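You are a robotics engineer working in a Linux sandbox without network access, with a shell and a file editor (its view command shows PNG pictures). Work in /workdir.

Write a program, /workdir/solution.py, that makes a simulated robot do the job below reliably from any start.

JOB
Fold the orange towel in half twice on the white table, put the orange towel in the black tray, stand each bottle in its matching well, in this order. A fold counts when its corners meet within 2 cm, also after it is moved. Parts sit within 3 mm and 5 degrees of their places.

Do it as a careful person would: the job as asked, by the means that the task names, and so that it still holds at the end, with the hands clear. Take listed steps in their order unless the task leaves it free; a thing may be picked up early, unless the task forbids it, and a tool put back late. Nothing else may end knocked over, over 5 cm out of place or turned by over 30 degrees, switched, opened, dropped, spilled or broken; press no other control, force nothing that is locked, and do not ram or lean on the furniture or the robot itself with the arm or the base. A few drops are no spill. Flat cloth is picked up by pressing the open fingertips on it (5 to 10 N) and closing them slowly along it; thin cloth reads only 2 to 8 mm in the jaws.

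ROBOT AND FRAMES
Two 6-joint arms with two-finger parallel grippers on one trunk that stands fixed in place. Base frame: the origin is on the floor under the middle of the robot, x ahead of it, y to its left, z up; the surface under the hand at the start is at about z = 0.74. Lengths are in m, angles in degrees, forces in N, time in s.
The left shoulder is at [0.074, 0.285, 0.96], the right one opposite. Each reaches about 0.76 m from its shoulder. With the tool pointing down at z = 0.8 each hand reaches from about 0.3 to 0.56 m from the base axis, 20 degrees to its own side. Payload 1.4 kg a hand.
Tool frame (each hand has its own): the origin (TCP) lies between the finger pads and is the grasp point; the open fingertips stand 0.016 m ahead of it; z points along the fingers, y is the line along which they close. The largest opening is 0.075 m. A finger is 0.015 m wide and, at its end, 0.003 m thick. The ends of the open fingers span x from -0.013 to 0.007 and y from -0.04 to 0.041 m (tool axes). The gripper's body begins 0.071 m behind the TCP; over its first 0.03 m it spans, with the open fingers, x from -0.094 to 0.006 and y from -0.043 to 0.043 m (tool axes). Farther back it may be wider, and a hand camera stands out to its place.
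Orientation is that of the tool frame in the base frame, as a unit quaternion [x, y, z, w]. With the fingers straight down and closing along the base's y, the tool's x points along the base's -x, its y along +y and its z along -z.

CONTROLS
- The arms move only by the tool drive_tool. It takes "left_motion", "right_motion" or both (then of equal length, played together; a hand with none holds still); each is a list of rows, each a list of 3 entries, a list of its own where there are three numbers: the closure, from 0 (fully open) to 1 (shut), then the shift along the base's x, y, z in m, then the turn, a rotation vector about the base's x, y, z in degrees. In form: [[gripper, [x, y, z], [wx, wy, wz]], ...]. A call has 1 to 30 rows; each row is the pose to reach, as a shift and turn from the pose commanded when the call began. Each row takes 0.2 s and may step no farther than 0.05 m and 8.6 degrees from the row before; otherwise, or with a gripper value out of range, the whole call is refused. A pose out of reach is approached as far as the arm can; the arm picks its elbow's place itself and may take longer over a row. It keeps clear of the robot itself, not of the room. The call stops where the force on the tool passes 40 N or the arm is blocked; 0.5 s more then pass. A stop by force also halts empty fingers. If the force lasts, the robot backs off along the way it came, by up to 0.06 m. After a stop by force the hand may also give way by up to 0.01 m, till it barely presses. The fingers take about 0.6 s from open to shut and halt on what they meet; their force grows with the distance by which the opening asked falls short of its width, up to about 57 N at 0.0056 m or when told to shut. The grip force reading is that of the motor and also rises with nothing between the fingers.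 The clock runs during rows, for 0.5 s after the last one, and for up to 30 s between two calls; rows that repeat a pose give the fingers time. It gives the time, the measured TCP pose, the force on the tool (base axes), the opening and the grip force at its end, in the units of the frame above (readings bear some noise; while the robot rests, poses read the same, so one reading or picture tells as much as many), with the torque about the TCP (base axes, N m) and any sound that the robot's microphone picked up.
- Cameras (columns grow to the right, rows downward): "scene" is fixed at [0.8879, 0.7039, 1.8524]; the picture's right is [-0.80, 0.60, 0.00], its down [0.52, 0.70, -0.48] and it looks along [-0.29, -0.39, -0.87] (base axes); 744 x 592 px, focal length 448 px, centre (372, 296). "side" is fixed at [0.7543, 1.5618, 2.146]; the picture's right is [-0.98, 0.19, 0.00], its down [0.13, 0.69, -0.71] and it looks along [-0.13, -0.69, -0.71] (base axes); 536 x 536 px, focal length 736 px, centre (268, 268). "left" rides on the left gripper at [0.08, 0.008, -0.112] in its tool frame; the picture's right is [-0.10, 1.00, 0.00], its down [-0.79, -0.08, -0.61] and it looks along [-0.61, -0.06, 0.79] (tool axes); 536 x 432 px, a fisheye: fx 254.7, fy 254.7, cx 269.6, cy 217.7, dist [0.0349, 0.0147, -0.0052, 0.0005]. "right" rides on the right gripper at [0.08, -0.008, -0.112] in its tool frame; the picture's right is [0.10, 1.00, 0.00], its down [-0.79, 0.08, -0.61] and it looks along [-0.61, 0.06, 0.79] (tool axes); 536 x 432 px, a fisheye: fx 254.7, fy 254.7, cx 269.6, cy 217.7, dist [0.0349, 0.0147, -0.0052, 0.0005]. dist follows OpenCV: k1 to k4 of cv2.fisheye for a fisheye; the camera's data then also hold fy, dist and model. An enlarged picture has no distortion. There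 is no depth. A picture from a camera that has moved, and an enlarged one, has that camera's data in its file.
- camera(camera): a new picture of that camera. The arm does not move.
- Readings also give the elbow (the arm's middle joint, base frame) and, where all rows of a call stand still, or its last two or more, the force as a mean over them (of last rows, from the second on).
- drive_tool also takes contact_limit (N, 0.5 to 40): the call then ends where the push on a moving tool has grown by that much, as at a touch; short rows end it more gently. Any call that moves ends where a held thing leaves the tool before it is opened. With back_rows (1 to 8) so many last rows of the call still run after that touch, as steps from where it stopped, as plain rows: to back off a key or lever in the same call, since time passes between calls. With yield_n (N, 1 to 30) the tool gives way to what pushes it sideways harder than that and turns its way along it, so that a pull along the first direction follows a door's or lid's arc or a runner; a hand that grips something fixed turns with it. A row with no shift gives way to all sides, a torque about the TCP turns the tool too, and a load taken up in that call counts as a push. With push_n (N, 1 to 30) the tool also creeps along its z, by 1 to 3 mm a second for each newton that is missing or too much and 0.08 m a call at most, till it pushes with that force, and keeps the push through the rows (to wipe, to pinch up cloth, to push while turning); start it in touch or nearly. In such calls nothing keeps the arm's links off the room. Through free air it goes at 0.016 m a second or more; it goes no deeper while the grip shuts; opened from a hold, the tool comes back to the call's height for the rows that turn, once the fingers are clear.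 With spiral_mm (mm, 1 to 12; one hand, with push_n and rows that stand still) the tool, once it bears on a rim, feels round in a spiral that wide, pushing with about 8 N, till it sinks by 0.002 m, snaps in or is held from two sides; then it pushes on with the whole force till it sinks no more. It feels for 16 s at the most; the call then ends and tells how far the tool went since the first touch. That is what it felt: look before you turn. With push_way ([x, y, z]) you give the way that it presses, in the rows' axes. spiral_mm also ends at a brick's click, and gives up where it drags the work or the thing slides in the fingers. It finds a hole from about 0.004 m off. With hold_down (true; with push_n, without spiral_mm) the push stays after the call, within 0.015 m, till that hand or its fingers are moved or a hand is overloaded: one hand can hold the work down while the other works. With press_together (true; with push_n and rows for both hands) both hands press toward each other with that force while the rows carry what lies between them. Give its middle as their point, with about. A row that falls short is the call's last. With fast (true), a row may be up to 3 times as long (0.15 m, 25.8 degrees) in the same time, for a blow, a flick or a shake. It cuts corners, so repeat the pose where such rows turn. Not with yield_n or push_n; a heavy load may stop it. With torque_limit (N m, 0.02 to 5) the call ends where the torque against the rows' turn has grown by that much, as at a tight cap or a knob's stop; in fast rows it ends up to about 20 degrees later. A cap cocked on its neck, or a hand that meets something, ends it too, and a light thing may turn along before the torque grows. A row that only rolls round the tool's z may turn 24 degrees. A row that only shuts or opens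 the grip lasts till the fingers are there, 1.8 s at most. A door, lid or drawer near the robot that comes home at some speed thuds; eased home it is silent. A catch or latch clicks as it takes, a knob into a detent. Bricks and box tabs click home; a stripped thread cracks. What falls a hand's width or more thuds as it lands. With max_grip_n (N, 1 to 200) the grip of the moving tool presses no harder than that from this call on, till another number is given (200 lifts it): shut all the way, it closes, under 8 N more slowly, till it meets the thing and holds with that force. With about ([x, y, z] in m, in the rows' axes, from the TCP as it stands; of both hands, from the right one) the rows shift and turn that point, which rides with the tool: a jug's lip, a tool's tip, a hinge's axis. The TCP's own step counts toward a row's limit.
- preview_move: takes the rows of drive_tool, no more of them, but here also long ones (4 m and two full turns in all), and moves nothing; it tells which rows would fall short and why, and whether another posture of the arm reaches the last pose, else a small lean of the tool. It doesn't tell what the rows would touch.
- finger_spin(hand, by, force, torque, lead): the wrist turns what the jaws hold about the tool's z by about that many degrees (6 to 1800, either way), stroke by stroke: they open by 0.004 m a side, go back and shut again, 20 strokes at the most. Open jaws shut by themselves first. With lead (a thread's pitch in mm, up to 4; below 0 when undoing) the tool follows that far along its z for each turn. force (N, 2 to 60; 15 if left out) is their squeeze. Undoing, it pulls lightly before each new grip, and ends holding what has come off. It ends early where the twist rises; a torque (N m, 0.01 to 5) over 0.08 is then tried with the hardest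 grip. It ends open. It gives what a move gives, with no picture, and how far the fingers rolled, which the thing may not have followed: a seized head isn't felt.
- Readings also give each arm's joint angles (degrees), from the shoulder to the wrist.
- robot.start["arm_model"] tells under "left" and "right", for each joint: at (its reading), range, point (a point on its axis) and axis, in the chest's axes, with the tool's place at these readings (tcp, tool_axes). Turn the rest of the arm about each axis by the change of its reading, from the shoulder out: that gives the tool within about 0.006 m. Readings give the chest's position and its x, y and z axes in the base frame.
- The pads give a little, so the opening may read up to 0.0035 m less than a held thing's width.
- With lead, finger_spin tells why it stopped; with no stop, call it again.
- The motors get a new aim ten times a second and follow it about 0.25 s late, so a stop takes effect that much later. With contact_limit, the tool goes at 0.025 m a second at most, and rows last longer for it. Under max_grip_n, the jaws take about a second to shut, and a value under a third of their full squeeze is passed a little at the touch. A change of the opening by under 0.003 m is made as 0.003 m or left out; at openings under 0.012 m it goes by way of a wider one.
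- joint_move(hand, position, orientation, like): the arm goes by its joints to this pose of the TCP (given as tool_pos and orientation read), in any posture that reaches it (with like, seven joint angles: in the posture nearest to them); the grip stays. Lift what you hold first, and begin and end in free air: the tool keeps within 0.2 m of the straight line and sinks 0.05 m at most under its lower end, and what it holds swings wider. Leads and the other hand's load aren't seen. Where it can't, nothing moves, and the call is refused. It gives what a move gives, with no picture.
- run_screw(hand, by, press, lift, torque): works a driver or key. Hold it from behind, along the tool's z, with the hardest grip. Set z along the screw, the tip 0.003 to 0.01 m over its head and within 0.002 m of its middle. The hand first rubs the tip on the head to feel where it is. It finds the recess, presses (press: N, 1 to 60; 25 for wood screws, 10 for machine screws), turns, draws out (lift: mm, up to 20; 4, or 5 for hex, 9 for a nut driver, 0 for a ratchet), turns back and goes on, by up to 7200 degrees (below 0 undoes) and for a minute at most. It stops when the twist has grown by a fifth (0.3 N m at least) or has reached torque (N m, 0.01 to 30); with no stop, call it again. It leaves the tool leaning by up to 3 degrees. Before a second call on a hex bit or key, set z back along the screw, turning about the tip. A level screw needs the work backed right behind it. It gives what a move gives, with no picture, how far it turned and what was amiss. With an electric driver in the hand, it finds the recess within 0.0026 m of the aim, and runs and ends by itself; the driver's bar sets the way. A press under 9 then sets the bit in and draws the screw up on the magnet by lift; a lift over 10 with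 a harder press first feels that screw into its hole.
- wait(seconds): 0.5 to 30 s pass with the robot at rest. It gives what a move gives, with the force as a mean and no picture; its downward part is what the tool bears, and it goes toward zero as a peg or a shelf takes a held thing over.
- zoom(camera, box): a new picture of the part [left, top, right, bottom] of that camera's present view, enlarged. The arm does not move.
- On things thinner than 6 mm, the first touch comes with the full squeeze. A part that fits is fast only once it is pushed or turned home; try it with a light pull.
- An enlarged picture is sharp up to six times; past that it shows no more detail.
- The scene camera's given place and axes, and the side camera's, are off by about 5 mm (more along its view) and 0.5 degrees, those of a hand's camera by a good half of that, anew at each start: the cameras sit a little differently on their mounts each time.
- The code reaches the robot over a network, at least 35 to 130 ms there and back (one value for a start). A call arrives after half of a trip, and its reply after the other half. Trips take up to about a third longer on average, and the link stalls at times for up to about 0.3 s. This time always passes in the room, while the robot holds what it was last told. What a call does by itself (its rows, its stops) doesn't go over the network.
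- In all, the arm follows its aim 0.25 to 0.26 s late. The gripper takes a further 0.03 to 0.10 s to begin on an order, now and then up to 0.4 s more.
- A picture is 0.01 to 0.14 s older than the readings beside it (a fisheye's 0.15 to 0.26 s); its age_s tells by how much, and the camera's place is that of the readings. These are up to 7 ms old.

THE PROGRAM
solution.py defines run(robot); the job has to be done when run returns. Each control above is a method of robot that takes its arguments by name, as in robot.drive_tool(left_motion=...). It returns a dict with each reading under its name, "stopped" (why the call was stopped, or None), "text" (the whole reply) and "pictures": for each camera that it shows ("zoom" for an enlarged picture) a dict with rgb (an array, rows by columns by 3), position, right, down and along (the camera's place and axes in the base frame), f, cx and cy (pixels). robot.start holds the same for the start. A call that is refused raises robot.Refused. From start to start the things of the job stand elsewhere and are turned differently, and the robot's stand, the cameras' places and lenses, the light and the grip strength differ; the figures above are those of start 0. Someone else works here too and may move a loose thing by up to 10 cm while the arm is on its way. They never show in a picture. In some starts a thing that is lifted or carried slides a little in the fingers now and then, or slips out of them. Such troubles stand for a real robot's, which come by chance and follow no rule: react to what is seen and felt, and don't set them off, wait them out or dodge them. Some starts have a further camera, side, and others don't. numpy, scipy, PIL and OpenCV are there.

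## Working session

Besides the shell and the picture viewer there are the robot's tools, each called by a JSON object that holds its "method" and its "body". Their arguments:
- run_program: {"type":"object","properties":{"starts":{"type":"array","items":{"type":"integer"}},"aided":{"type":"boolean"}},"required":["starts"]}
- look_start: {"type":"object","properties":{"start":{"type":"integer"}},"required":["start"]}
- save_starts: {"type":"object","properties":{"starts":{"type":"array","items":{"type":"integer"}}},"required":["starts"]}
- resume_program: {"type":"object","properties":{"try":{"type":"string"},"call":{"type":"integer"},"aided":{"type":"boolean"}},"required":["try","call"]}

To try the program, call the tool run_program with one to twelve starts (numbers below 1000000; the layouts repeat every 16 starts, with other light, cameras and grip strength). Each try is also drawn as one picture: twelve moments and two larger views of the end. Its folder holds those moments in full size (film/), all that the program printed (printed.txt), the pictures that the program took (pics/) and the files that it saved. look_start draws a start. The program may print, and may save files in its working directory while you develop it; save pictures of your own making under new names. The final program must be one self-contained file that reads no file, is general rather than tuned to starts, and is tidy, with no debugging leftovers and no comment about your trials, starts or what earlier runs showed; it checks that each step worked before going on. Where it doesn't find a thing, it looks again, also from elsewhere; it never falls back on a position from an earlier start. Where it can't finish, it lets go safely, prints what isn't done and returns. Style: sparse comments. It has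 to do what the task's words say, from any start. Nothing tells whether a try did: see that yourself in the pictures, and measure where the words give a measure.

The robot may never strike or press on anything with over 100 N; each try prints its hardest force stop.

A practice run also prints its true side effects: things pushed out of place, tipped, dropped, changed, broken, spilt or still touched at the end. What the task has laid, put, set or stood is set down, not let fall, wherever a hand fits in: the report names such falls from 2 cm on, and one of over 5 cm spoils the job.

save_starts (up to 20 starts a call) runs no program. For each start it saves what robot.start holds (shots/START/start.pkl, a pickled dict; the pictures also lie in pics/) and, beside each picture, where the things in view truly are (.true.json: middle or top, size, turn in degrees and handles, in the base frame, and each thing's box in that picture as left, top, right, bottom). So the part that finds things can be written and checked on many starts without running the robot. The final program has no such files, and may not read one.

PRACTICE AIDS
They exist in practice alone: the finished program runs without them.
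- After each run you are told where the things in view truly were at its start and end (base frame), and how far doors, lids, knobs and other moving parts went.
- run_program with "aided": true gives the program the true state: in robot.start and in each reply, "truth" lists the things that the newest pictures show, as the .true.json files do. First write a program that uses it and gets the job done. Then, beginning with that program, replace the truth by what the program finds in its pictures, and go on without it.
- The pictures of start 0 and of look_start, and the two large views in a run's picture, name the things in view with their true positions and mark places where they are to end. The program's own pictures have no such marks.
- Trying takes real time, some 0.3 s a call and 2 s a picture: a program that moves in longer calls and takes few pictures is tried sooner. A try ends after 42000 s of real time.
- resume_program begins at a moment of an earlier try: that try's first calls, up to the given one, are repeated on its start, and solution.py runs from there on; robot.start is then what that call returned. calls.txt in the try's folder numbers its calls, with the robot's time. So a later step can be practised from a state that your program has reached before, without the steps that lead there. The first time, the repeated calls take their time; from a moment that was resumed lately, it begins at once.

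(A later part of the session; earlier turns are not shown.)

```bash
cd /workdir; cat src/f_*.py
```

```text
Hold = namedtuple('Hold', 'inset bite bank opening yaw tilt faces hem beyond')
HOLDS_BY_LAYERS = {1: (Hold(0.024, 0.022, 4, 0.068, 0, -20, ONE_LAYER, 0.039, (-0.002, -0.011)),
                       Hold(0.024, 0.022, 4, 0.068, 0, -20, ONE_LAYER, 0.039, (-0.004, -0.009))),
                   2: (Hold(0.02, 0.018, 22, 0.075, 0, 28, ROLLED, 0.0, (0.003, 0.0)),
                       Hold(0.03, 0.027, 12, 0.072, -180, 28, TWO_LAYERS, 0.05, (0.015, 0.004)))}


def carry(rig, paths, step):
    arrived = rig.together(paths, step)
    if any(arm.width < 0.001 for arm in paths):
        raise Setback('the towel left the fingers')
    if not arrived:
        raise Setback('the arms were held up')


class HeldEdge:
    """The near edge of the towel, held by its two corners and folded away from the robot.

    A loose corner is pinched up into a hem, which uses up some of its length and springs open when it is let go.
    The first fold is laid a little to one side, as its outer layer loses length in the second.
    """

    def __init__(self, rig, tray, right, left, layers):
        self.rig, self.tray, self.layers, self.corners = rig, tray, layers, {rig.right: right, rig.left: left}
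        self.sign, self.holds = {rig.right: 1, rig.left: -1}, dict(zip(self.corners, HOLDS_BY_LAYERS[layers]))
        self.across, self.thick = heading(left.tip - right.tip), 0.005 * layers - 0.001
        self.span, self.slack, self.inset, self.tilt, self.grips = SIDE / layers, 0.006, {}, {}, {}
        for arm, hold in self.holds.items():
            offset = hold.bite * way(self.across - 90) + self.sign[arm] * hold.inset * way(self.across)
            self.grips[arm] = offset, grip_rot(arm, self.corners[arm].tip + offset, self.across + hold.yaw, (0, -10, 10),
                                               leaning(self.across - 90, hold.bank), hold.tilt)
        self.reachable = all(rot is not None for _, rot in self.grips.values())

    def take(self):
        """Grips both corners, notes how far in from the sides the fingers have shut, and gives the edge's middle."""
        left, tips = self.rig.left, []
        left.travel(*left.eased(at(self.corners[left].tip + [0.02, 0.02], TABLE + 0.15), self.grips[left][1]))
        for arm, corner in self.corners.items():
            tip, grip = scoop(arm, corner, *self.grips[arm], self.holds[arm].opening, corner_near, self.holds[arm].faces)
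            self.tilt[arm] = math.degrees(math.asin(arm.rot[:2, 2] @ way(self.across + self.holds[arm].yaw)))
            self.inset[arm] = (grip - tip + self.grips[arm][0]) / 2 @ way(self.across) * self.sign[arm] - 0.002
            tips.append(tip)
        if self.layers == 2:
            self.span = (tips[1] - tips[0]) @ way(self.across)
        LOG('insets', list(self.inset.values()), dist(*tips), self.across, list(self.tilt.values()))
        LOG('snap', self.rig, at(sum(tips) / 2, 0.77), 0.04 + self.span / 2)
        return sum(tips) / 2

    def pose(self, arm, lower, short, height, bank, across):
        """The pose that holds a corner so far short of its lower one, and so high."""
        hold, ahead = self.holds[arm], way(across - 90)
        flap = at((SIDE / 2 - short) * ahead, height)
        point = at(lower - SIDE / 2 * ahead + self.sign[arm] * self.inset[arm] * way(across), arm.floor) + flap - hold.hem * unit(flap)
        return arm.eased(point, leaning(across - 90, bank) @ tool_rot(across + hold.yaw, self.tilt[arm]))

    def move(self, legs, step=0.03):
        carry(self.rig, {arm: [leg[arm] for leg in legs] for arm in self.sign}, step)

    def sweep(self, middle, *legs, across=90):
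        """Moves the edge through legs of (short, height, bank), as measured from the middle of the far edge."""
        self.move([{arm: self.pose(arm, middle - sign * (self.span - self.slack) / 2 * way(across), *leg, across)
                    for arm, sign in self.sign.items()} for leg in legs])

    def lower_corners(self, middle):
        """The free corners as each hand sees its own, and the heading of their edge; None if they lie badly."""
        lower = {}
        for arm, sign in self.sign.items():
            guess, out = middle - [0, sign * self.span / 2], way(-45 * sign)
            shape = Shape.find(arm.look(), guess, 0.15, arm.floor + self.thick)
            good = [c.tip for c in (shape.corners + [shape.extreme(out)] if shape else [])
                    if (c.clean > 0.4 or self.layers > 1) and c.out @ out > 0.85 and dist(c.tip, guess) < 0.08]
            LOG('lower', arm.hand, guess, shape and [(c.tip, c.clean) for c in shape.corners if dist(c.tip, guess) < 0.09])
            if not good:
                return None
            lower[arm] = max(good, key=lambda tip: tip @ out)
        edge = lower[self.rig.left] - lower[self.rig.right]
        LOG('edge', np.linalg.norm(edge), heading(edge))
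        return (lower, heading(edge)) if abs(np.linalg.norm(edge) - self.span) < 0.02 * self.layers and abs(heading(edge) - 90) < 10 * self.layers else None

    def land(self, lower, across):
        """Sets the held corners down on the free ones, along a path that brings the fold no farther than its place."""
        sag, ahead = {arm: np.zeros(3) for arm in lower}, way(across - 90)

        def over(short, height):
            slack = np.array([0, max(0, self.span - dist(*lower.values()))]) / 2
            return {arm: self.pose(arm, tip + (self.holds[arm].beyond - self.sign[arm] * slack) @ way([across - 90, across]) + sag[arm][:2],
                                   short, height + 1.5 * self.thick + sag[arm][2], -30, across) for arm, tip in lower.items()}

        for legs in ([(0.085, 0.104)], [(0.064, 0.099), (0.043, 0.069), (0.03, 0.044)]):
            self.move([over(*leg) for leg in legs], 0.015)
            sag = {arm: arm.aim - arm.pos for arm in lower}
        for arm, sign in self.sign.items():
            view = self.tray.hide_wells(arm.look()) if arm is self.rig.right else arm.look()
            seen = corner_near(view, lower[arm], way(across - 90 - 45 * sign), arm.floor + self.holds[arm].faces, 0.025)
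            LOG('lower', arm.hand, None if seen is None else 1000 * (seen - lower[arm]), 1000 * (arm.aim - arm.pos))
            lower[arm] = lower[arm] if seen is None else seen
        self.move([over(0.019, 0.024), over(0.011, 0.012)], 0.01)
        LOG('tips', [(1000 * (arm.tips - at(tip, arm.floor)), round(arm.width, 4), round(math.degrees(math.asin(arm.rot[:2, 2] @ ahead))), round(self.tilt[arm])) for arm, tip in lower.items()])
        LOG('snap', self.rig, at(sum(lower.values()) / 2 - 0.08 * ahead, 0.77), 0.05 + self.span / 2)
        self.unroll({arm: tip + sag[arm][:2] for arm, tip in lower.items() if self.holds[arm].hem}, across, sag)
        for arm in lower:
            if not self.holds[arm].hem:
                arm.open(0.018 + self.thick, 4)
                arm.follow([arm.eased(arm.aim + at(out * ahead, rise), arm.aim_rot, about=np.zeros(3))
                            for out, rise in ((0.019, 0.012), (0.026, 0.06))], 0.02)
        LOG('snap', self.rig, at(sum(lower.values()) / 2 - 0.08 * ahead, 0.77), 0.05 + self.span / 2)

    def unroll(self, lower, across, sag):
        """Lets go so that the nearer finger flips the hem open."""
        ahead, width = way(across - 90), 0.04

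        def pose(arm, short, height):
            hold = self.holds[arm]
            rot, inward = tool_rot(across + hold.yaw, self.tilt[arm]), hold.beyond[1] + self.sign[arm] * self.inset[arm]
            point = at(lower[arm] - short * ahead + inward * way(across), arm.floor + 0.01 * (self.layers - 1) + height + sag[arm][2])
            return arm.eased(point, rot, about=TIPS - np.sign(rot[:2, 1] @ ahead) * np.array([0, width / 2, 0]))

        LOG('side', self.rig)
        for arm in lower:
            arm.grip = np.linspace(1, closure(width), 6)
        self.rig.play({arm: arm.steps([pose(arm, 0.066, 0.018)], count=4) + [pose(arm, 0.066, 0.018)] * 3 for arm in lower}, max_grip_n=200)
        LOG('side', self.rig)
        legs = (0.058, 0.019), (0.043, 0.026), (0.025, 0.031), (0.005, 0.031), (0.0, 0.06)
        self.rig.together({arm: [pose(arm, *leg) for leg in legs] for arm in lower}, 0.01)
        LOG('side', self.rig)

    def smooth(self, lower, across):
        """Strokes out the kinks that the fingers have left in the corners."""
        top = 2 * self.thick
        legs = [(0.045, top + 0.06), (0.045, top + 0.01), (0.012, top + 0.005), (0.012, top / 2 - 0.012), (0.012, top / 2 - 0.012), (0.012, top + 0.1)]
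        for arm in lower:
            arm.grip = 1.0
        self.rig.together({arm: [arm.eased(at(tip + np.array([-short, 0.02 * self.sign[arm]]) @ way([across - 90, across]), arm.floor + height),
                                           tool_rot(across + self.holds[arm].yaw, self.tilt[arm])) for short, height in legs]
                           for arm, tip in lower.items()}, 0.015)
        for arm in lower:
            arm.grip = 0.0
        LOG('side', self.rig)

    def fold(self, end):
        """Draws the towel in till the middle of its far edge lies here, and folds the near half onto the far one.

        An open towel whose far edge lies badly is hung up and laid down anew, brushing the table so that this edge trails.
        """
        self.sweep(self.take() + SIDE * way(self.across - 90), (SIDE - 0.015, 0.06, 15), across=self.across)
        self.sweep(end, (0.15, 0.16, 12), (0.165, 0.24, 5))
        for left in range(2 if self.layers == 1 else 0, -1, -1):
            LOG('snap', self.rig, at(end - [0.08, 0], 0.83), 0.1 + self.span / 2)
            self.sweep(end, (0.175, 0.185, 0), (0.125, 0.128, -15) if self.layers == 1 else (0.112, 0.116, -15))
            lower = self.lower_corners(end)
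            if lower:
                self.land(*lower)
                return self.smooth(*lower)
            if left:
                self.sweep(end, (0.05, 0.28, 0), (-0.05, 0.385, 0))
                self.rig.wait()
                LOG('snap', self.rig, at(end, 0.93), 0.28)
                LOG('hands', [1000 * arm.tips for arm in self.sign])
                self.sweep(end, (-0.03, 0.352, 0), (0.06, 0.338, 0), (0.095, 0.3, 0), (0.135, 0.25, 0))
        raise Setback('the towel did not lie down straight')


class TowelJob:
    """Spreads the towel beside the tray, folds it twice and lays it in the tray."""

    def __init__(self, rig, tray):
        self.rig, self.tray = rig, tray
        self.brink = tray.middle[0] - TRAY_HALF[0] - 0.01
        self.low = np.array([max(self.brink + 0.04, 0.31), tray.middle[1] + TRAY_HALF[1] + 0.05])
        self.middle, self.folds, self.doubled, self.hoists = self.low + SIDE / 2, 0, False, 0

    def survey(self, half=0.2):
        """Looks at the towel from above; again if it was seen only in part or at a slant, or not at all."""
        shape, points = None, self.middle + box_rim(np.array([half, half]), 3)
        for shift in ([0, 0], [0.15, 0], [0, 0.2], [0, -0.25], [0.2, 0.2]):
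            view, first = self.rig.left.overlook(at(points, TABLE)), shape is None
            shape = Shape.find(view, points.mean(0)) or shape
            if shape is None:
                points = self.low + SIDE / 2 + shift + box_rim(np.array([0.2, 0.2]), 3)
            elif first and shape.area > 0.75 * SIDE ** 2 and any(c.clean < 0.3 and shape.masked(c.tip) for c in shape.quad.values()):
                points = np.concatenate([tip + box_rim(np.array([0.02, 0.02]), 1) for tip in shape.oblong()[0]])
            elif first and (shape.hidden.mean() > 0.15 or shape.hidden[shape.rim[:, 0] < shape.middle[0]].any()
                            or shape.area < 0.065 and dist(view.pos[:2], shape.middle) > 0.16):
                points = (shape.rim + unit(shape.rim - shape.middle) * (0.06 * shape.hidden[:, None] + 0.01))[::15]
            else:
                break
        if shape is None:
            raise Setback('the towel is not to be seen')
        self.middle = shape.middle
        LOG('shape', shape)
        return shape

    def ready(self, shape):
        """Whether the towel lies flat with its near corners where the hands can take them."""
        right, left, base = shape.quad['NR'], shape.quad['NL'], self.rig.right.kin.base
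        return (shape.flat and abs(heading(left.tip - right.tip) - 90) < 22 and right.tip[1] > self.low[1] - 0.042
                and min(right.tip[0], left.tip[0]) > max(self.brink, 0.275)
                and dist(right.tip, base) < 0.572 and HeldEdge(self.rig, self.tray, right, left, 1).reachable)

    def tip_rot(self, corner):
        return grip_rot(self.rig.left, corner.tip, heading(corner.out), [a + b for a in (0, 180) for b in range(-45, 46, 15)])

    def unfurling(self, shape, pulled):
        """Corners worth dragging while the towel is rumpled, each with its goal, the best first."""
        corners = dict(shape.quad, L=shape.extreme(way(90)))
        goals = {'NR': [0, 0.035], 'NL': [0.02, 0.51], 'FL': [0.36, 0.5], 'FR': [SIDE + 0.03, 0.02], 'L': [0.28, 0.52]}
        if not pulled and shape.area < 0.5 * SIDE ** 2:
            wishes = [('L', 0.1)]
        elif corners['NR'].clean < 0.3:
            wishes = [('FL', 0.09), ('NR', 0.05)]
        elif corners['NL'].clean < 0.3:
            wishes = [('NR', 0.14), ('FR', 0.09), ('NL', 0.06)]
        else:
            wishes = [('NR', 0.06), ('FR', 0.09), ('NL', 0.12)]
        spent = pulled[-2:] if set(pulled[-2:]) in ({'NR', 'FL'}, {'NL', 'FR'}) else pulled[-1:]
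        for name, least in wishes + [(name, 0.04) for name in ('FL', 'FR', 'NR', 'NL', 'L')]:
            corner, goal = corners[name], self.low + goals[name]
            if name not in spent and dist(goal, corner.tip) > least and unit(goal - corner.tip) @ corner.out > -0.2:
                yield name, corner, goal

    def tautening(self, shape, pulled, choosy):
        """As unfurling, for a towel that is nearly flat; it is drawn only about along a diagonal, as any other pull pleats it."""
        corners, pulls = shape.quad, []
        across = dict(zip(corners, np.roll([c.tip for c in corners.values()], 2, 0)))
        lacks = {name: SIDE * 2 ** 0.5 - 0.015 - dist(c.tip, across[name]) for name, c in corners.items()}
        for name, corner in corners.items():
            if corner.clean > 0.25 and not (choosy and (name in pulled[-1:] or not shape.flat and lacks[name] < max(lacks.values()) - 0.008)):
                out = unit(corner.tip - across[name])
                place = self.low + [0.005, -0.008] + SIDE / 2 * (1 + 2 ** 0.5 * way(DIAGONALS[name]))
                along = max((place - corner.tip) @ out, 0.03 if shape.flat else 0.035 + max(lacks[name], 0.01) * 0.8 + 0.005 * max(0, len(pulled) - 5))
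                aside = np.clip((place - corner.tip) @ way(heading(out) + 90), -0.7 * along, 0.7 * along)
                goal = corner.tip + along * out + aside * way(heading(out) + 90)
                pulls.append((dist(goal, place) + 0.05 * pulled[-4:].count(name), name, corner, goal))
        return [pull[1:] for pull in sorted(pulls, key=lambda pull: pull[0])]

    def next_pull(self, shape, pulled):
        """The corner to drag next and where to; dragging unfurls whatever trails behind."""
        base = self.rig.left.kin.base
        nearly = shape.area > 0.78 * SIDE ** 2 and sum(c.clean > 0.25 for c in shape.quad.values()) > 2
        pulls = self.tautening(shape, pulled, True) + self.tautening(shape, pulled, False) if nearly else []
        for name, corner, goal in itertools.chain(pulls, self.unfurling(shape, pulled)):
            goal = base + unit(goal - base) * min(dist(goal, base), 0.7)
            if (corner.tip[0] > max(self.brink - 0.005, 0.22) and goal[0] > max(self.brink + 0.01, 0.26) and self.tray.gap(goal) > 0.015
                    and self.tip_rot(corner) is not None):
                LOG('pull', (0.0, name, corner, goal))
                return name, corner, goal
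        return 'C', Corner(shape.middle, way(0), 0.0, 180.0), self.low + SIDE / 2

    def drag(self, corner, goal, misses):
        arm, rot = self.rig.left, self.tip_rot(corner)
        inset, *how = (0.015, 0.06, tip_near, 0.007) if corner.clean > 0.6 and not misses else (0.03 + 0.01 * min(misses, 3), 0.07, None, 1)
        pinch(arm, corner, -corner.out * inset, rot, *how)
        yaw = heading(-rot[:, 0])
        spin = np.clip(wrap(heading(goal - self.low - SIDE / 2) - heading(corner.out)), -45, 45)
        spin = wrap(np.clip(wrap(yaw + spin - arm.radial(goal)), -90, 90) + arm.radial(goal) - yaw)
        start, end = arm.tips[:2], goal - way(heading(corner.out) + spin) * inset
        path = [arm.eased(at(start + (end - start) * t, arm.floor + 0.03), turn(UP, spin * t) @ rot) for t in (0.25, 0.5, 0.75, 1)]
        arm.follow(path + [arm.eased(at(end, arm.floor + 0.012), path[-1][1])], 0.03)
        let_go(arm)

    def hoist(self, shape):
        """Hangs the towel from a point of its rim, so that its layers fall apart, and lays it down trailing."""
        arm = self.rig.left
        corners = [shape.extreme(way(out)) for out in np.roll((225, 135, 315, 45), -self.hoists)]
        corners = [corner for corner in corners if corner.tip[0] > max(self.brink, 0.2) and self.tip_rot(corner) is not None]
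        corner = (corners or [Corner(shape.middle, way(0), 0.0, 180.0)])[0]
        self.hoists += 1
        LOG('pull', (0.0, 'hoist', corner, self.low))
        pinch(arm, corner, -0.025 * corner.out, self.tip_rot(corner), 0.07, None, 1)
        rot, legs = arm.aim_rot, [(0.12, 0.2, 0.3), (0.25, 0.27, 0.47), (0.25, 0.27, 0.47)]
        carry(self.rig, {arm: [arm.eased(at(self.low + leg[:2], TABLE + leg[2]), rot) for leg in legs]}, 0.035)
        LOG('snap', self.rig, at(self.low + [0.25, 0.27], 0.98), 0.3)
        legs = [(0.23, 0.26, 0.39), (0.16, 0.2, 0.27), (0.08, 0.12, 0.13), (0.03, 0.06, 0.035), (0.02, 0.05, 0.015)]
        arm.follow([arm.eased(at(self.low + leg[:2], arm.floor + leg[2]), rot) for leg in legs], 0.03)
        let_go(arm)
        self.middle = self.low + 0.18

    def spread(self):
        pulled, misses = [], 0
        for _ in range(16):
            shape = self.survey(0.21 if pulled or self.hoists else 0.15)
            if self.ready(shape):
                return shape.quad['NR'], shape.quad['NL']
            name, corner, goal = self.next_pull(shape, pulled)
            try:
                if self.doubled or len(pulled) > (14 if shape.area > 0.55 * SIDE ** 2 else 6):
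                    self.hoist(shape)
                    self.doubled, pulled = False, []
                else:
                    self.drag(corner, goal, misses)
                    pulled.append(name)
                misses = 0
            except Setback as setback:
                LOG('setback', setback)
                let_go(self.rig.left)
                pulled, misses = pulled + [name] * (misses > 0), misses + 1
        raise Setback('the towel would not lie flat')

    def fold_across(self):
        right, left = self.spread()
        LOG('stage', 'fold1')
        self.fold(HeldEdge(self.rig, self.tray, right, left, 1), max(self.brink + 0.17, 0.42))

    def fold(self, edge, far):
        end = np.array([far, self.low[1] + edge.span / 2])
        edge.fold(end)
        self.rig.right.park()
        self.middle, self.doubled = end - [SIDE / 4, 0], True

    def measure(self, length):
        """The outline and its rectangle, if the towel lies as a rectangle of this length and half a side wide."""
        shape = self.survey(length / 3 + 0.05)
        box, full = shape.oblong()
        size = sorted([dist(box[0], box[1]), dist(box[0], box[3])])
        self.along = wrap(heading(max(box[1] - box[0], box[3] - box[0], key=np.linalg.norm)) + 45, 180) - 45
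        LOG('oblong', size, full, heading(box[1] - box[0]))
        LOG('snap', self.rig, at(shape.middle, 0.75), length * 0.65)
        if abs(size[1] - length) > 0.04 or abs(size[0] - SIDE / 2) > 0.035 or full < 0.8:
            self.folds = 1 if abs(size[1] - SIDE) < 0.04 and abs(size[0] - SIDE / 2) < 0.035 and full > 0.8 else 0
            raise Setback('the fold came out crooked')
        return shape, box

    def slide(self, start, goal, spin):
        """Presses the open fingers on the middle of the folded towel and moves it over the table, turning it by spin."""
        arm = self.rig.left
        yaw = min(self.along + np.array([-270, -90, 90, 270]), key=lambda a: max(abs(a - arm.radial(start)), abs(a + spin - arm.radial(goal(1)))))
        pose = lambda xy, z, share: arm.eased(at(xy, z), tool_rot(yaw + spin * share), 22)
        arm.travel(*pose(start, TABLE + 0.06, 0), MAX_OPEN)
        sag = (arm.aim - arm.pos)[:2]
        arm.follow([pose(start + sag, z, 0) for z in (TABLE + 0.035, TABLE - 0.006)], 0.008)
        LOG('press', 1000 * (arm.tips - at(start, TABLE)), rig_force(arm))
        shares = np.linspace(0, 1, 5 + int(abs(spin) / 6))[1:]
        arm.follow([pose(start + (goal(t) - start) * min(1, 2 * t) + sag, TABLE - 0.006, t) for t in shares], 0.015)
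        arm.shift(UP * 0.06)
        self.middle = goal(1)

    def swivel(self, box):
        """Turns the strip till it points away from the robot."""
        along = self.along
        goal = lambda t: np.array([0.355 + SIDE / 2, self.low[1] + np.abs(way(along * (1 - t))) @ [SIDE / 4, SIDE / 2 + 0.02]])
        self.slide(box.mean(0), goal, -along - np.clip(along / 4, -9, 9))

    def fold_along(self):
        for _ in range(4):
            shape, box = self.measure(SIDE)
            across = heading(box[1] - box[0])
            if dist(box[0], box[1]) < dist(box[0], box[3]) and abs(across - 90) < 15 and box[:2, 0].min() > 0.32:
                edge = HeldEdge(self.rig, self.tray, shape.extreme(way(across + 135)), shape.extreme(way(across + 45)), 2)
                if edge.reachable:
                    LOG('stage', 'take2')
                    return self.fold(edge, max(self.brink + 0.15, 0.41))
            self.swivel(box)
        raise Setback('the strip could not be turned')

    def line_up(self):
        """Brings the folded towel square before the tray's side, and gives the middle of the edge that faces it."""
        goal = self.tray.place(-0.015, TRAY_HALF[1] + 0.06 + SIDE / 4)[:2]
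        for left in (2, 1, 0):
            box = self.measure(SIDE / 2)[1]
            edge, inward = (box[0] + box[3]) / 2, unit(box[1] + box[2] - box[0] - box[3])
            spin, off = heading(self.tray.rot[:, 1]) - heading(inward), goal - box.mean(0)
            if not left or abs(spin) < 6 and abs(off[0]) < 0.025 and abs(off[1]) < 0.012:
                return Corner(edge, -inward, 1.0, 180.0), dist(box[0], box[1])
            self.slide(box.mean(0), lambda _: goal + 0.008 * unit(off), 1.3 * spin)

    def stow(self):
        """Takes the towel by the edge that faces the tray and draws it over the wells into the tray."""
        arm, (edge, width) = self.rig.right, self.line_up()
        self.rig.left.park()
        inward, into = heading(-edge.out), heading(self.tray.rot[:, 1])
        rot = scoop_rot(arm, edge.tip - 0.022 * edge.out, -edge.out, inward - 90)
        start = scoop(arm, edge, -0.022 * edge.out, rot, MAX_OPEN, edge_near, ROLLED + 0.003)[1]
        end = self.tray.place(0.008, BAY - width / 2 + 0.026)[:2]

        def pose(xy, back, height, bank):
            return arm.eased(at(xy + back * way(into), arm.floor + height), leaning(into, bank) @ tool_rot(into - 90))

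        LOG('snap', self.rig, at(start + [0, 0.07], 0.77), 0.15)
        beside = self.tray.place(0, TRAY_HALF[1])[:2]
        carry(self.rig, {arm: [pose(start, -0.01, 0.06, 25), pose(beside, 0, 0.09, 25), pose(beside, -0.06, 0.095, 25)]}, 0.02)
        LOG('snap', self.rig, at(beside, 0.79), 0.15)
        carry(self.rig, {arm: [pose(end, 0.08, 0.09, 25)]}, 0.02)
        LOG('snap', self.rig, at(end + [0, 0.13], 0.79), 0.15)
        carry(self.rig, {arm: [pose(end, 0.025, 0.07, 18), pose(end, 0.005, 0.045, 12), pose(end, 0, 0.022, 10)]}, 0.02)
        LOG('snap', self.rig, at(end + [0, 0.08], 0.77), 0.15)
        arm.open(0.03, max_grip_n=200)
        arm.follow([pose(end, -0.004, 0.05, 8), pose(end, 0.01, 0.15, 0)], 0.02)
        self.tray = find_tray(arm, self.tray)
        shape = Shape.find(arm.look(), self.tray.middle, 0.3, TABLE + 0.015)
        LOG('snap', self.rig, at(end + [0, 0.08], 0.76), 0.16)
        if shape is None:
            raise Setback('the towel is not in the tray')
        local = (at(shape.rim, 0) - self.tray.middle) @ self.tray.rot[:, :2] - [0, BAY]
        LOG('stowed', 1000 * local.min(0), 1000 * local.max(0), shape.area / SIDE ** 2, shape.oblong()[1])
        if (np.abs(local) > BAY_HALF + 0.008).any():
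            raise Setback('the towel hangs out of the tray')

    def lay_off(self):
        """Frees both hands after a setback; what they still hold is drawn out along the table, not dropped."""
        rig = self.rig
        for arm in (rig.right, rig.left):
            if arm.grip < 0.9 or arm.width < 0.001:
                let_go(arm)
                arm.park()
        homes = {rig.right: self.low, rig.left: self.low + [0, SIDE / (1 + self.folds)]}
        holding = [arm for arm in homes if arm.grip > 0.9]
        if holding and self.folds < 2:
            legs = [(0.2, 0.3), (0.17, 0.17), (0, 0.06), (0, 0.015)] if max(arm.pos[2] for arm in holding) > TABLE + 0.1 else [(0, 0.015)]
            rig.together({arm: [arm.eased(at(homes[arm] + [x, 0], arm.floor + z), arm.aim_rot) for x, z in legs] for arm in holding})
        for arm in holding:
            arm.follow([(arm.aim + UP * (arm.floor + 0.02 + RIM * (self.tray.gap(arm.tips) < 0.02) - arm.tips[2]), arm.aim_rot)], 0.02)
            let_go(arm)
            arm.park()

    def work(self):
        """Folds and stows the towel, going back a step where one has failed; tells whether it lies in the tray."""
        for _ in range(6):
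            try:
                for self.folds, step in list(enumerate((self.fold_across, self.fold_along, self.stow)))[self.folds:]:
                    LOG('stage', step.__name__)
                    step()
                return True
            except Setback as setback:
                LOG('setback', setback)
                self.lay_off()
        return False
```

```bash
cd /workdir; cat src/h_*.py dev/dbg2.py dev/s_sp.py dev/var.py dev/spv.sh dev/s_tb.py; cat dev/s2.py
```

```text
def find_tray(arm, known=None):
    """Looks for the tray where it was last seen, else all over the table."""
    middle = known.middle[:2] if known else np.array([0.4, -0.1])
    for shift in ([0, 0], [0, 0.06], [0.08, 0], [-0.08, 0], [0, -0.1], [0.1, 0.1], [-0.08, 0.1]):
        view = arm.overlook(at(middle + shift + box_rim(TRAY_HALF + (0 if known else 0.03), 3), TABLE + RIM / 2))
        tray = Tray.find(view, known and known.colours)
        if tray:
            return Tray(at(tray.middle, TABLE + RIM), heading(tray.rot[:, 0]), tray.colours)
    raise Setback('the tray is not to be seen')


def true_arms(rig):
    """Finds the offsets of both arms' joints from several views of the tray, and gives the tray."""
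    arms, sights = [rig.right, rig.left], []
    rig.left.park()
    tray = find_tray(rig.right)

    def misfit(x):
        level, rows = turn(UP, x[14]), [x[:12] / 0.03, x[14:] / 2]
        for i, read, middle, rot in sights:
            pos, turned = arms[i].kin.offset_pose(*read, x[6 * i:6 * i + 6])
            rows += [(pos + turned @ middle - at(x[12:14], TABLE + RIM)) / 0.003,
                     cv2.Rodrigues(turned @ rot @ level.T)[0].ravel() / [0.01, 0.01, 0.005]]
        return np.concatenate(rows)

    x = np.concatenate([np.zeros(12), tray.middle[:2], [0.0]])
    for i, arm in enumerate(arms):
        for pose in arm.vantages(at(tray.middle[:2] + box_rim(TRAY_HALF, 3), TABLE + RIM), 5):
            arm.travel(*pose, MAX_OPEN)
            seen = Tray.find(arm.look(), tray.colours)
            LOG('tray', arm.hand, seen and 1000 * seen.middle, seen and Rot.from_matrix(seen.rot).as_rotvec(degrees=True))
            if seen:
                sights.append((i, arm.read, (seen.middle - arm.pos) @ arm.rot, arm.rot.T @ seen.rot))
                x = least_squares(misfit, x, loss='soft_l1', f_scale=2).x
                arm.correct(x[6 * i:6 * i + 6])
        arm.park()
    rig.right.correct(x[:6])
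    tray = Tray(at(x[12:14], TABLE + RIM), x[14], tray.colours)
    LOG('offsets', np.degrees(x[:6]), np.degrees(x[6:12]), 1000 * x[12:14], x[14], np.abs(misfit(x)).mean())
    LOG('keep', rig, tray)
    return tray


def run(robot):
    rig, undone = Rig(robot), ['fold the towel and put it in the tray', 'stand the bottles in their wells']
    try:
        towel = TowelJob(rig, true_arms(rig))
        if towel.work():
            del undone[0]
            LOG('stage', 'bottles')
            undone = [f'stand the {colour} bottle in its well' for colour in BottleJob(rig, towel.tray).stand_all()]
    except Setback as setback:
        print('Stopped:', setback)
    for arm in (rig.right, rig.left):
        arm.park()
    print('Not done: ' + '; '.join(undone) if undone else 'Done.')


import os, pickle, traceback
np.set_printoptions(precision=4, suppress=True, linewidth=200)
_log = open('log.txt', 'a', buffering=1)
_state = {'t': 0, 'calls': 0, 'pic': 0, 'marks': []}


def rig_force(arm):
    return arm.rig.last[arm.hand + '_contact_force']


def stack(C):
    M = (1000 * C).round().astype(int)
    print('   raw', M.tolist(), file=_log)
    if max(dist(p, q) for p in C for q in C) > 0.3 and np.ptp(C[:, 0]) > np.ptp(C[:, 1]):
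        M = M[np.argsort(M[:, 0])]
        return [v.tolist() for pair in (M[:2], M[2:]) for pair in [pair[np.argsort(pair[:, 2])]] for v in (pair[0], pair[1] - pair[0])]
    if max(dist(p, q) for p in C for q in C) < 0.1:
        M = M[np.argsort(M[:, 2])]
        return ('ALL', round(1000 * max(dist(p[:2], q[:2]) for p in C for q in C)), M[0].tolist(), (M[1:] - M[0]).tolist())
    M = M[np.argsort(M[:, 1])]
    out = []
    for pair in (M[:2], M[2:]):
        pair = pair[np.argsort(pair[:, 2])]
        out += [pair[0].tolist(), (pair[1] - pair[0]).tolist()]
    return out


NAMES = {'green': 'wax', 'yellow': 'compound', 'blue': 'sealant', 'red': 'polish', 'white': 'glaze'}


def true_of(name):
    return next((t for t in _state.get('all', []) if t['name'] == name and 'centre' in t), None)


def _fmt(a):
    if isinstance(a, Bottle):
        t = true_of(NAMES[a.colour] + ' bottle')
        return f'foot {_fmt(1000 * a.foot)} err {t and _fmt(1000 * (a.point(a.height / 2) - t["centre"]))}'
    if isinstance(a, (float, np.floating)):
        return f'{a:.4f}'
    if isinstance(a, np.ndarray) and a.size and np.abs(a).max() > 1.5:
        return str(a.round(1))
    if isinstance(a, (list, tuple)):
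        return '(' + ' '.join(_fmt(b) for b in a) + ')'
    return str(a)


def LOG(tag, *a):
    if tag == 'call':
        arm, astray = a
        known = ('time', 'left_', 'right_', 'chest', 'left joints', 'right joints', 'stops so far')
        ex = ' | '.join(l for l in arm.rig.last['text'].split('\n') if not l.startswith(known))
        if not (ex or astray):
            return
        a = (arm.hand, 'astray' if astray else '', 1000 * (arm.pos - arm.aim), round(angle(arm.rot, arm.aim_rot), 1), ex[:160])
    if tag in ('shape', 'pull'):
        _state['marks'].append((_state['pic'], tag, (a[0].rim, a[0].hidden, [tuple(c) for c in a[0].corners]) if tag == 'shape' else (a[0][1], tuple(a[0][2]), a[0][3])))
        pickle.dump(_state['marks'], open('marks.pkl', 'wb'))
        a = (a[0].area / SIDE ** 2, a[0].hidden.mean(), _state.get('towel')) if tag == 'shape' else (a[0][0], a[0][1], a[0][2].tip, a[0][2].clean, a[0][3])
    if tag == 'keep':
        rig, tray = a
        pickle.dump(({x.hand: (x.offsets, x.mount) for x in (rig.left, rig.right)}, vars(tray)), open(f'/workdir/dev/starts/{start_no()}_cal.pkl', 'wb'))
        return
    if tag == 'hang' and not _state.get('hang'):
        return
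    if tag in ('snap', 'hang'):
        tag = 'snap'
        if not _state.get('aided'):
            return
        rig, P, half = a
        if 'scene' not in _state:
            _state['scene'] = View(rig.robot.start['pictures']['scene'], 255.0)
        v = _state['scene']
        c, h = v.project(P), half * v.f / ((P - v.pos) @ v.rot[:, 2])
        H, W = v.rgb.shape[:2]
        rig.robot.zoom(camera='scene', box=[int(max(0, c[0] - h * W / H)), int(max(0, c[1] - h)), int(min(W, c[0] + h * W / H)), int(min(H, c[1] + h))])
        C = _state.get('corners')
        a = () if C is None else stack(C)
    if tag == 'stub':
        arm, out = a
        seen = tip_near(arm.look(), arm.tips[:2], out, arm.tips[2] + 0.003, 0.04)
        C = _state['corners']
        a = (arm.hand, None if seen is None else 1000 * (seen - arm.tips[:2]), 1000 * (C[np.linalg.norm(C - arm.tips, axis=1).argmin()] - arm.tips))
    if tag == 'side':
        if not _state.get('close'):
            return
        a[0].robot.zoom(camera='left', box=[90, 10, 450, 300])
        tag, a = 'snap', stack(_state['corners'])
    if tag == 'landed':
        if not _state.get('close'):
            return
        for arm in (a[0].left, a[0].right)[:3 - len(a)]:
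            arm.look([150, 110, 390, 303])
        a = [round(arm.lowest - arm.floor, 4) for arm in (a[0].left, a[0].right)]
    if tag == 'sight':
        b, t = true_of(NAMES[a[-1]] + ' bottle'), true_of('black tray')
        if b and t:
            well = np.array(t['centre']) + turn(UP, t['yaw'] + 90) @ [(a[-2] - 2) * WELL_PITCH, WELL_ROW, 0.015]
            a = (*a[:-2], 'true', 1000 * (well - at(b['centre'], b['foot_top_z'][0])), b['tilt'])
    if tag == 'placed':
        b, t = true_of(NAMES[a[1]] + ' bottle'), true_of('black tray')
        a = (a[1], b and (b['centre'], b['tilt']), t and (t['centre'], t['yaw']))
    if tag == 'truth':
        a = (*a, _state.get('towel'))
    print(f"[{_state['calls']} p{_state['pic']}]", tag, *map(_fmt, a), file=_log)


class Proxy:
    def __init__(self, robot):
        self._r, self.Refused = robot, robot.Refused
        self.start = robot.start
        _state['aided'] = 'truth' in self.start
        if self.start['time'] > 0.1:
            self.start.update(robot.wait(seconds=0.5))
            _state['aided'] = True
            self.start.update(pickle.load(open(f'/workdir/dev/starts/{start_no()}.pkl', 'rb')))
        else:
            os.makedirs('/workdir/dev/starts', exist_ok=True)
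            pickle.dump({k: self.start[k] for k in ('arm_model', 'pictures')}, open(f'/workdir/dev/starts/{start_no()}.pkl', 'wb'))

    def __getattr__(self, name):
        def call(**k):
            r = getattr(self._r, name)(**k)
            _state['calls'] += 1
            _state['t'] = r.get('time', _state['t'])
            if name in ('camera', 'zoom'):
                _state['pic'] += 1
                _state['all'] = r.get('truth', [])
                for t in r.get('truth', []):
                    if t['name'] == 'black tray' and 'centre' in t:
                        if dist(t['centre'], _state.setdefault('tray', t['centre'])) > 0.0015:
                            LOG('traymoved', 1000 * (np.array(t['centre']) - _state['tray']))
                            _state['tray'] = t['centre']
                    if t['name'] == 'orange towel' and 'own_corners' in t:
                        _state['corners'] = np.array(t['own_corners'])
                        _state['towel'] = (1000 * _state['corners'][:, :2]).round().astype(int).tolist(), t['lies_open']
            return r
        return call


def start_no():
    return int(os.getcwd().split('start')[-1].split('_')[0])


def resumed(robot):
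    rig = Rig(robot)
    arms, tray = pickle.load(open(f'/workdir/dev/starts/{start_no()}_cal.pkl', 'rb'))
    for arm in (rig.left, rig.right):
        arm.offsets, arm.mount = arms[arm.hand]
        arm.aim, arm.aim_rot = arm.pos, arm.rot
    t = Tray(tray['middle'], 0)
    vars(t).update(tray)
    return rig, t


_run = run


def run(robot):
    try:
        globals().get('stage', _run)(Proxy(robot))
        LOG('end', _state['t'])
    except Exception:
        LOG('crash', traceback.format_exc())


def cached(robot):
    if robot.start['time'] < 0.1 and not os.path.exists(f'/workdir/dev/starts/{start_no()}_cal.pkl'):
        rig = Rig(robot)
        return rig, true_arms(rig)
    rig, tray = resumed(robot)
    if robot.start['time'] < 0.1:
        rig.left.park()
        rig.right.park()
    return rig, tray


def keep_view(name, views, **more):
    pickle.dump(dict(views=[(v.pos, v.rot, v.f, v.c, v.k, v.rgb.astype(np.float16), v.clear) for v in views], corners=_state.get('corners'), **more), open(f'{name}_{_state["pic"]}.pkl', 'wb'))
exec(open('/workdir/dev/var.py').read())


def stage(robot):
    rig, tray = resumed(robot)
    job = TowelJob(rig, tray)
    job.middle = tray.place(-0.015, TRAY_HALF[1] + 0.06 + SIDE / 4)[:2]
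    arm = rig.right
    bank, bite, force, legs, aside = VARS
    edge, width = job.line_up()
    rig.left.park()
    edge = edge._replace(tip=edge.tip + aside * way(heading(edge.out) + 90))
    inward, into = heading(-edge.out), heading(tray.rot[:, 1])
    rot = scoop_rot(arm, edge.tip - bite * edge.out, -edge.out, inward - 90, bank)
    start = pinch(arm, edge, -bite * edge.out, rot, MAX_OPEN, edge_near, faces=ROLLED + 0.003, press=force)[1]
    end = tray.place(0.008 + aside, BAY - width / 2 + bite + 0.004)[:2]
    marks = {'s': start, 'b': tray.place(aside, TRAY_HALF[1])[:2], 'e': end}
    pose = lambda xy, back, height, bank: arm.eased(at(marks[xy] + back * way(into), arm.floor + height), leaning(into, bank) @ tool_rot(into - 90))
    for group in legs:
        arm.follow([pose(*leg) for leg in group], 0.02)
        LOG('snap', rig, at(arm.tips[:2] + [0, 0.05], 0.8), 0.15)
    arm.open(0.075, 4, max_grip_n=200)
    arm.follow([pose('e', 0, 0.05, 0), pose('e', 0.01, 0.15, 0)], 0.02)
    arm.park()
    LOG('snap', rig, at(end + [0, 0.07], 0.75), 0.15)
SRC='093'
LOW=[[('s',-.01,.06,25),('b',0,.09,25),('b',-.06,.095,25)],[('e',.08,.09,25)],[('e',.025,.07,18),('e',.005,.045,12),('e',0,.022,10)]]
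HIGH=[[('s',0,.06,25),('s',.02,.14,20),('s',.02,.19,15)],[('b',-.07,.2,15),('e',.11,.19,15)],[('e',.08,.14,20),('e',.04,.1,25)],[('e',.015,.06,18),('e',.003,.04,12),('e',0,.022,10)]]
VARS=(25,.022,3,LOW,0)
FLAT=[[('s',-.01,.045,35),('b',0,.06,45)],[('b',-.04,.055,50)],[('b',-.08,.05,50)],[('b',-.12,.05,50)],[('e',.09,.05,45)],[('e',.05,.05,35)],[('e',.02,.05,22),('e',.005,.04,12),('e',0,.022,10)]]
VARS=(25,.022,3,FLAT,0)
VARS=[(25,.022,3),(42,.02,3),(12,.032,8),(0,.045,9)]
MID=[[('s',0,.06,0),('s',0,.115,0)],[('e',-.015,.115,0)],[('e',-.012,.085,0)],[('e',-.005,.05,0)],[('e',0,.014,0)]]
VARS=(0,.095,9,MID,0.015)
RID=[[('s',-.01,.05,10),('b',0,.085,20)],[('b',-.05,.09,20)],[('b',-.09,.085,20)],[('e',.06,.08,20)],[('e',.025,.06,12),('e',.005,.035,5),('e',0,.016,0)]]
VARS=(0,.048,9,RID,0.015)
cd /workdir; dev/last.sh 'snap|crash|Error|held|shut|Setback'; d=$(ls -d runs/[0-9]* | sort -V | tail -1); n=$(grep '\] held' $d/log.txt | tail -1| sed 's/.* p\([0-9]*\)\].*/\1/'); python3 dev/p.py 3 340 $(basename $d | sed 's/_start/:/') $((n+1))-$((n+12))


def stage(robot):
    rig = Rig(robot)
    job = TowelJob(rig, true_arms(rig))
    try:
        for job.folds, step in enumerate((job.fold_across, job.fold_along, job.stow)):
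            LOG('stage', step.__name__)
            step()
    except Setback as setback:
        LOG('setback', setback)
        job.lay_off()
    LOG('stage', 'bottles')
    LOG('left', BottleJob(rig, job.tray).stand_all())
    LOG('snap', rig, job.tray.middle, 0.2)
# s2.py RUN [starts]: corner offsets after fold 1, after the swivel, after fold 2, before and after stowing
import sys,glob,re
for d in sorted(glob.glob(f'/workdir/runs/{sys.argv[1]}_start*'),key=lambda d:int(d.split('start')[-1])):
    if len(sys.argv)>2 and d.split('start')[-1] not in sys.argv[2:]: continue
    L=open(d+'/log.txt').read().split('\n'); out=[]
    for i,l in enumerate(L):
        if '] oblong' in l or '] stowed' in l:
            s=next((x for x in (L[i+1:i+3] if 'oblong' in l else L[i-1:i-3:-1]) if '] snap' in x),'')
            m=re.match(r'\[(\d+) p(\d+)\] snap (.*)',s)
            if m:
                t=m.group(3)
                t=re.sub(r'\(\d+ -?\d+ 7\d\d\) ','',t).replace('(','').replace(')',',').replace('ALL ','')
                out.append(f'{m.group(1)}:{"T" if "stowed" in l else ""} {t}')
        if '] setback' in l: out.append('!'+l.split('setback the')[-1][:22])
    print(d.split('start')[-1].rjust(3),' | '.join(out).replace(', ',',').replace(',,','').replace(', |',' |')[:330])
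```

```bash
cd /workdir; ls -d runs/09[3-9]_start0 runs/10*; grep -n 'snap\|held\|stage\|oblong' runs/093_start0/log.txt | grep -v raw | sed -n '/stow/,/bottles/p' | cut -c1-150; cat dev/p.py | head -30
```

```text
runs/093_start0
runs/096_start0
runs/097_start0
runs/098_start0
runs/099_start0
runs/100_start0
runs/101_start0
runs/102_start0
runs/103_start0
runs/104_start0
127:[310 p73] stage stow
129:[316 p75] oblong (0.1871 0.1940) 0.9347 95.9681
131:[317 p76] snap ALL 14 (402 245 743) ((11 -4 4) (5 3 11) (-3 -2 18))
134:[327 p78] oblong (0.1825 0.1946) 0.9440 87.8682
136:[328 p79] snap ALL 15 (438 257 743) ((11 -6 4) (5 2 11) (-3 -2 18))
140:[339 p81] held right 0.0085
142:[340 p82] snap ALL 14 (438 241 743) ((10 -6 4) (5 2 11) (-3 -1 18))
144:[342 p83] snap ALL 22 (443 100 743) ((14 -17 5) (8 -8 9) (-1 -9 16))
146:[344 p84] snap ALL 21 (469 -60 752) ((-2 7 9) (-13 17 15) (-15 11 17))
148:[346 p85] snap ALL 31 (454 -58 748) ((15 -27 3) (12 -19 11) (-1 -16 18))
150:[354 p88] snap ALL 31 (454 -58 748) ((15 -27 3) (12 -19 11) (-1 -16 18))
152:[354 p88] stage bottles
# p.py cols width RUN:START n n a-b ... : montage of pictures by ordinal
exec(open('/workdir/dev/off.py').read())
ims=[]
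for a in sys.argv[3:]:
    if ':' in a: P,name=pics(a),a; continue
    r=[int(v) for v in a.split('-')]
    for n in range(r[0],min(r[-1]+1,len(P))):
        im=np.ascontiguousarray(cv2.imread(P[n])[...,::-1]); w=int(sys.argv[2])
        im=cv2.resize(im,(w,im.shape[0]*w//im.shape[1]),interpolation=cv2.INTER_AREA)
        cv2.putText(im,f'{name} p{n}',(3,14),0,.5,(0,255,255),1); ims.append(im)
save(ims,int(sys.argv[1]))
```

```bash
cd /workdir; python3 dev/p.py 3 400 093:0 79 82-85 88
```

```text
(no output)
```

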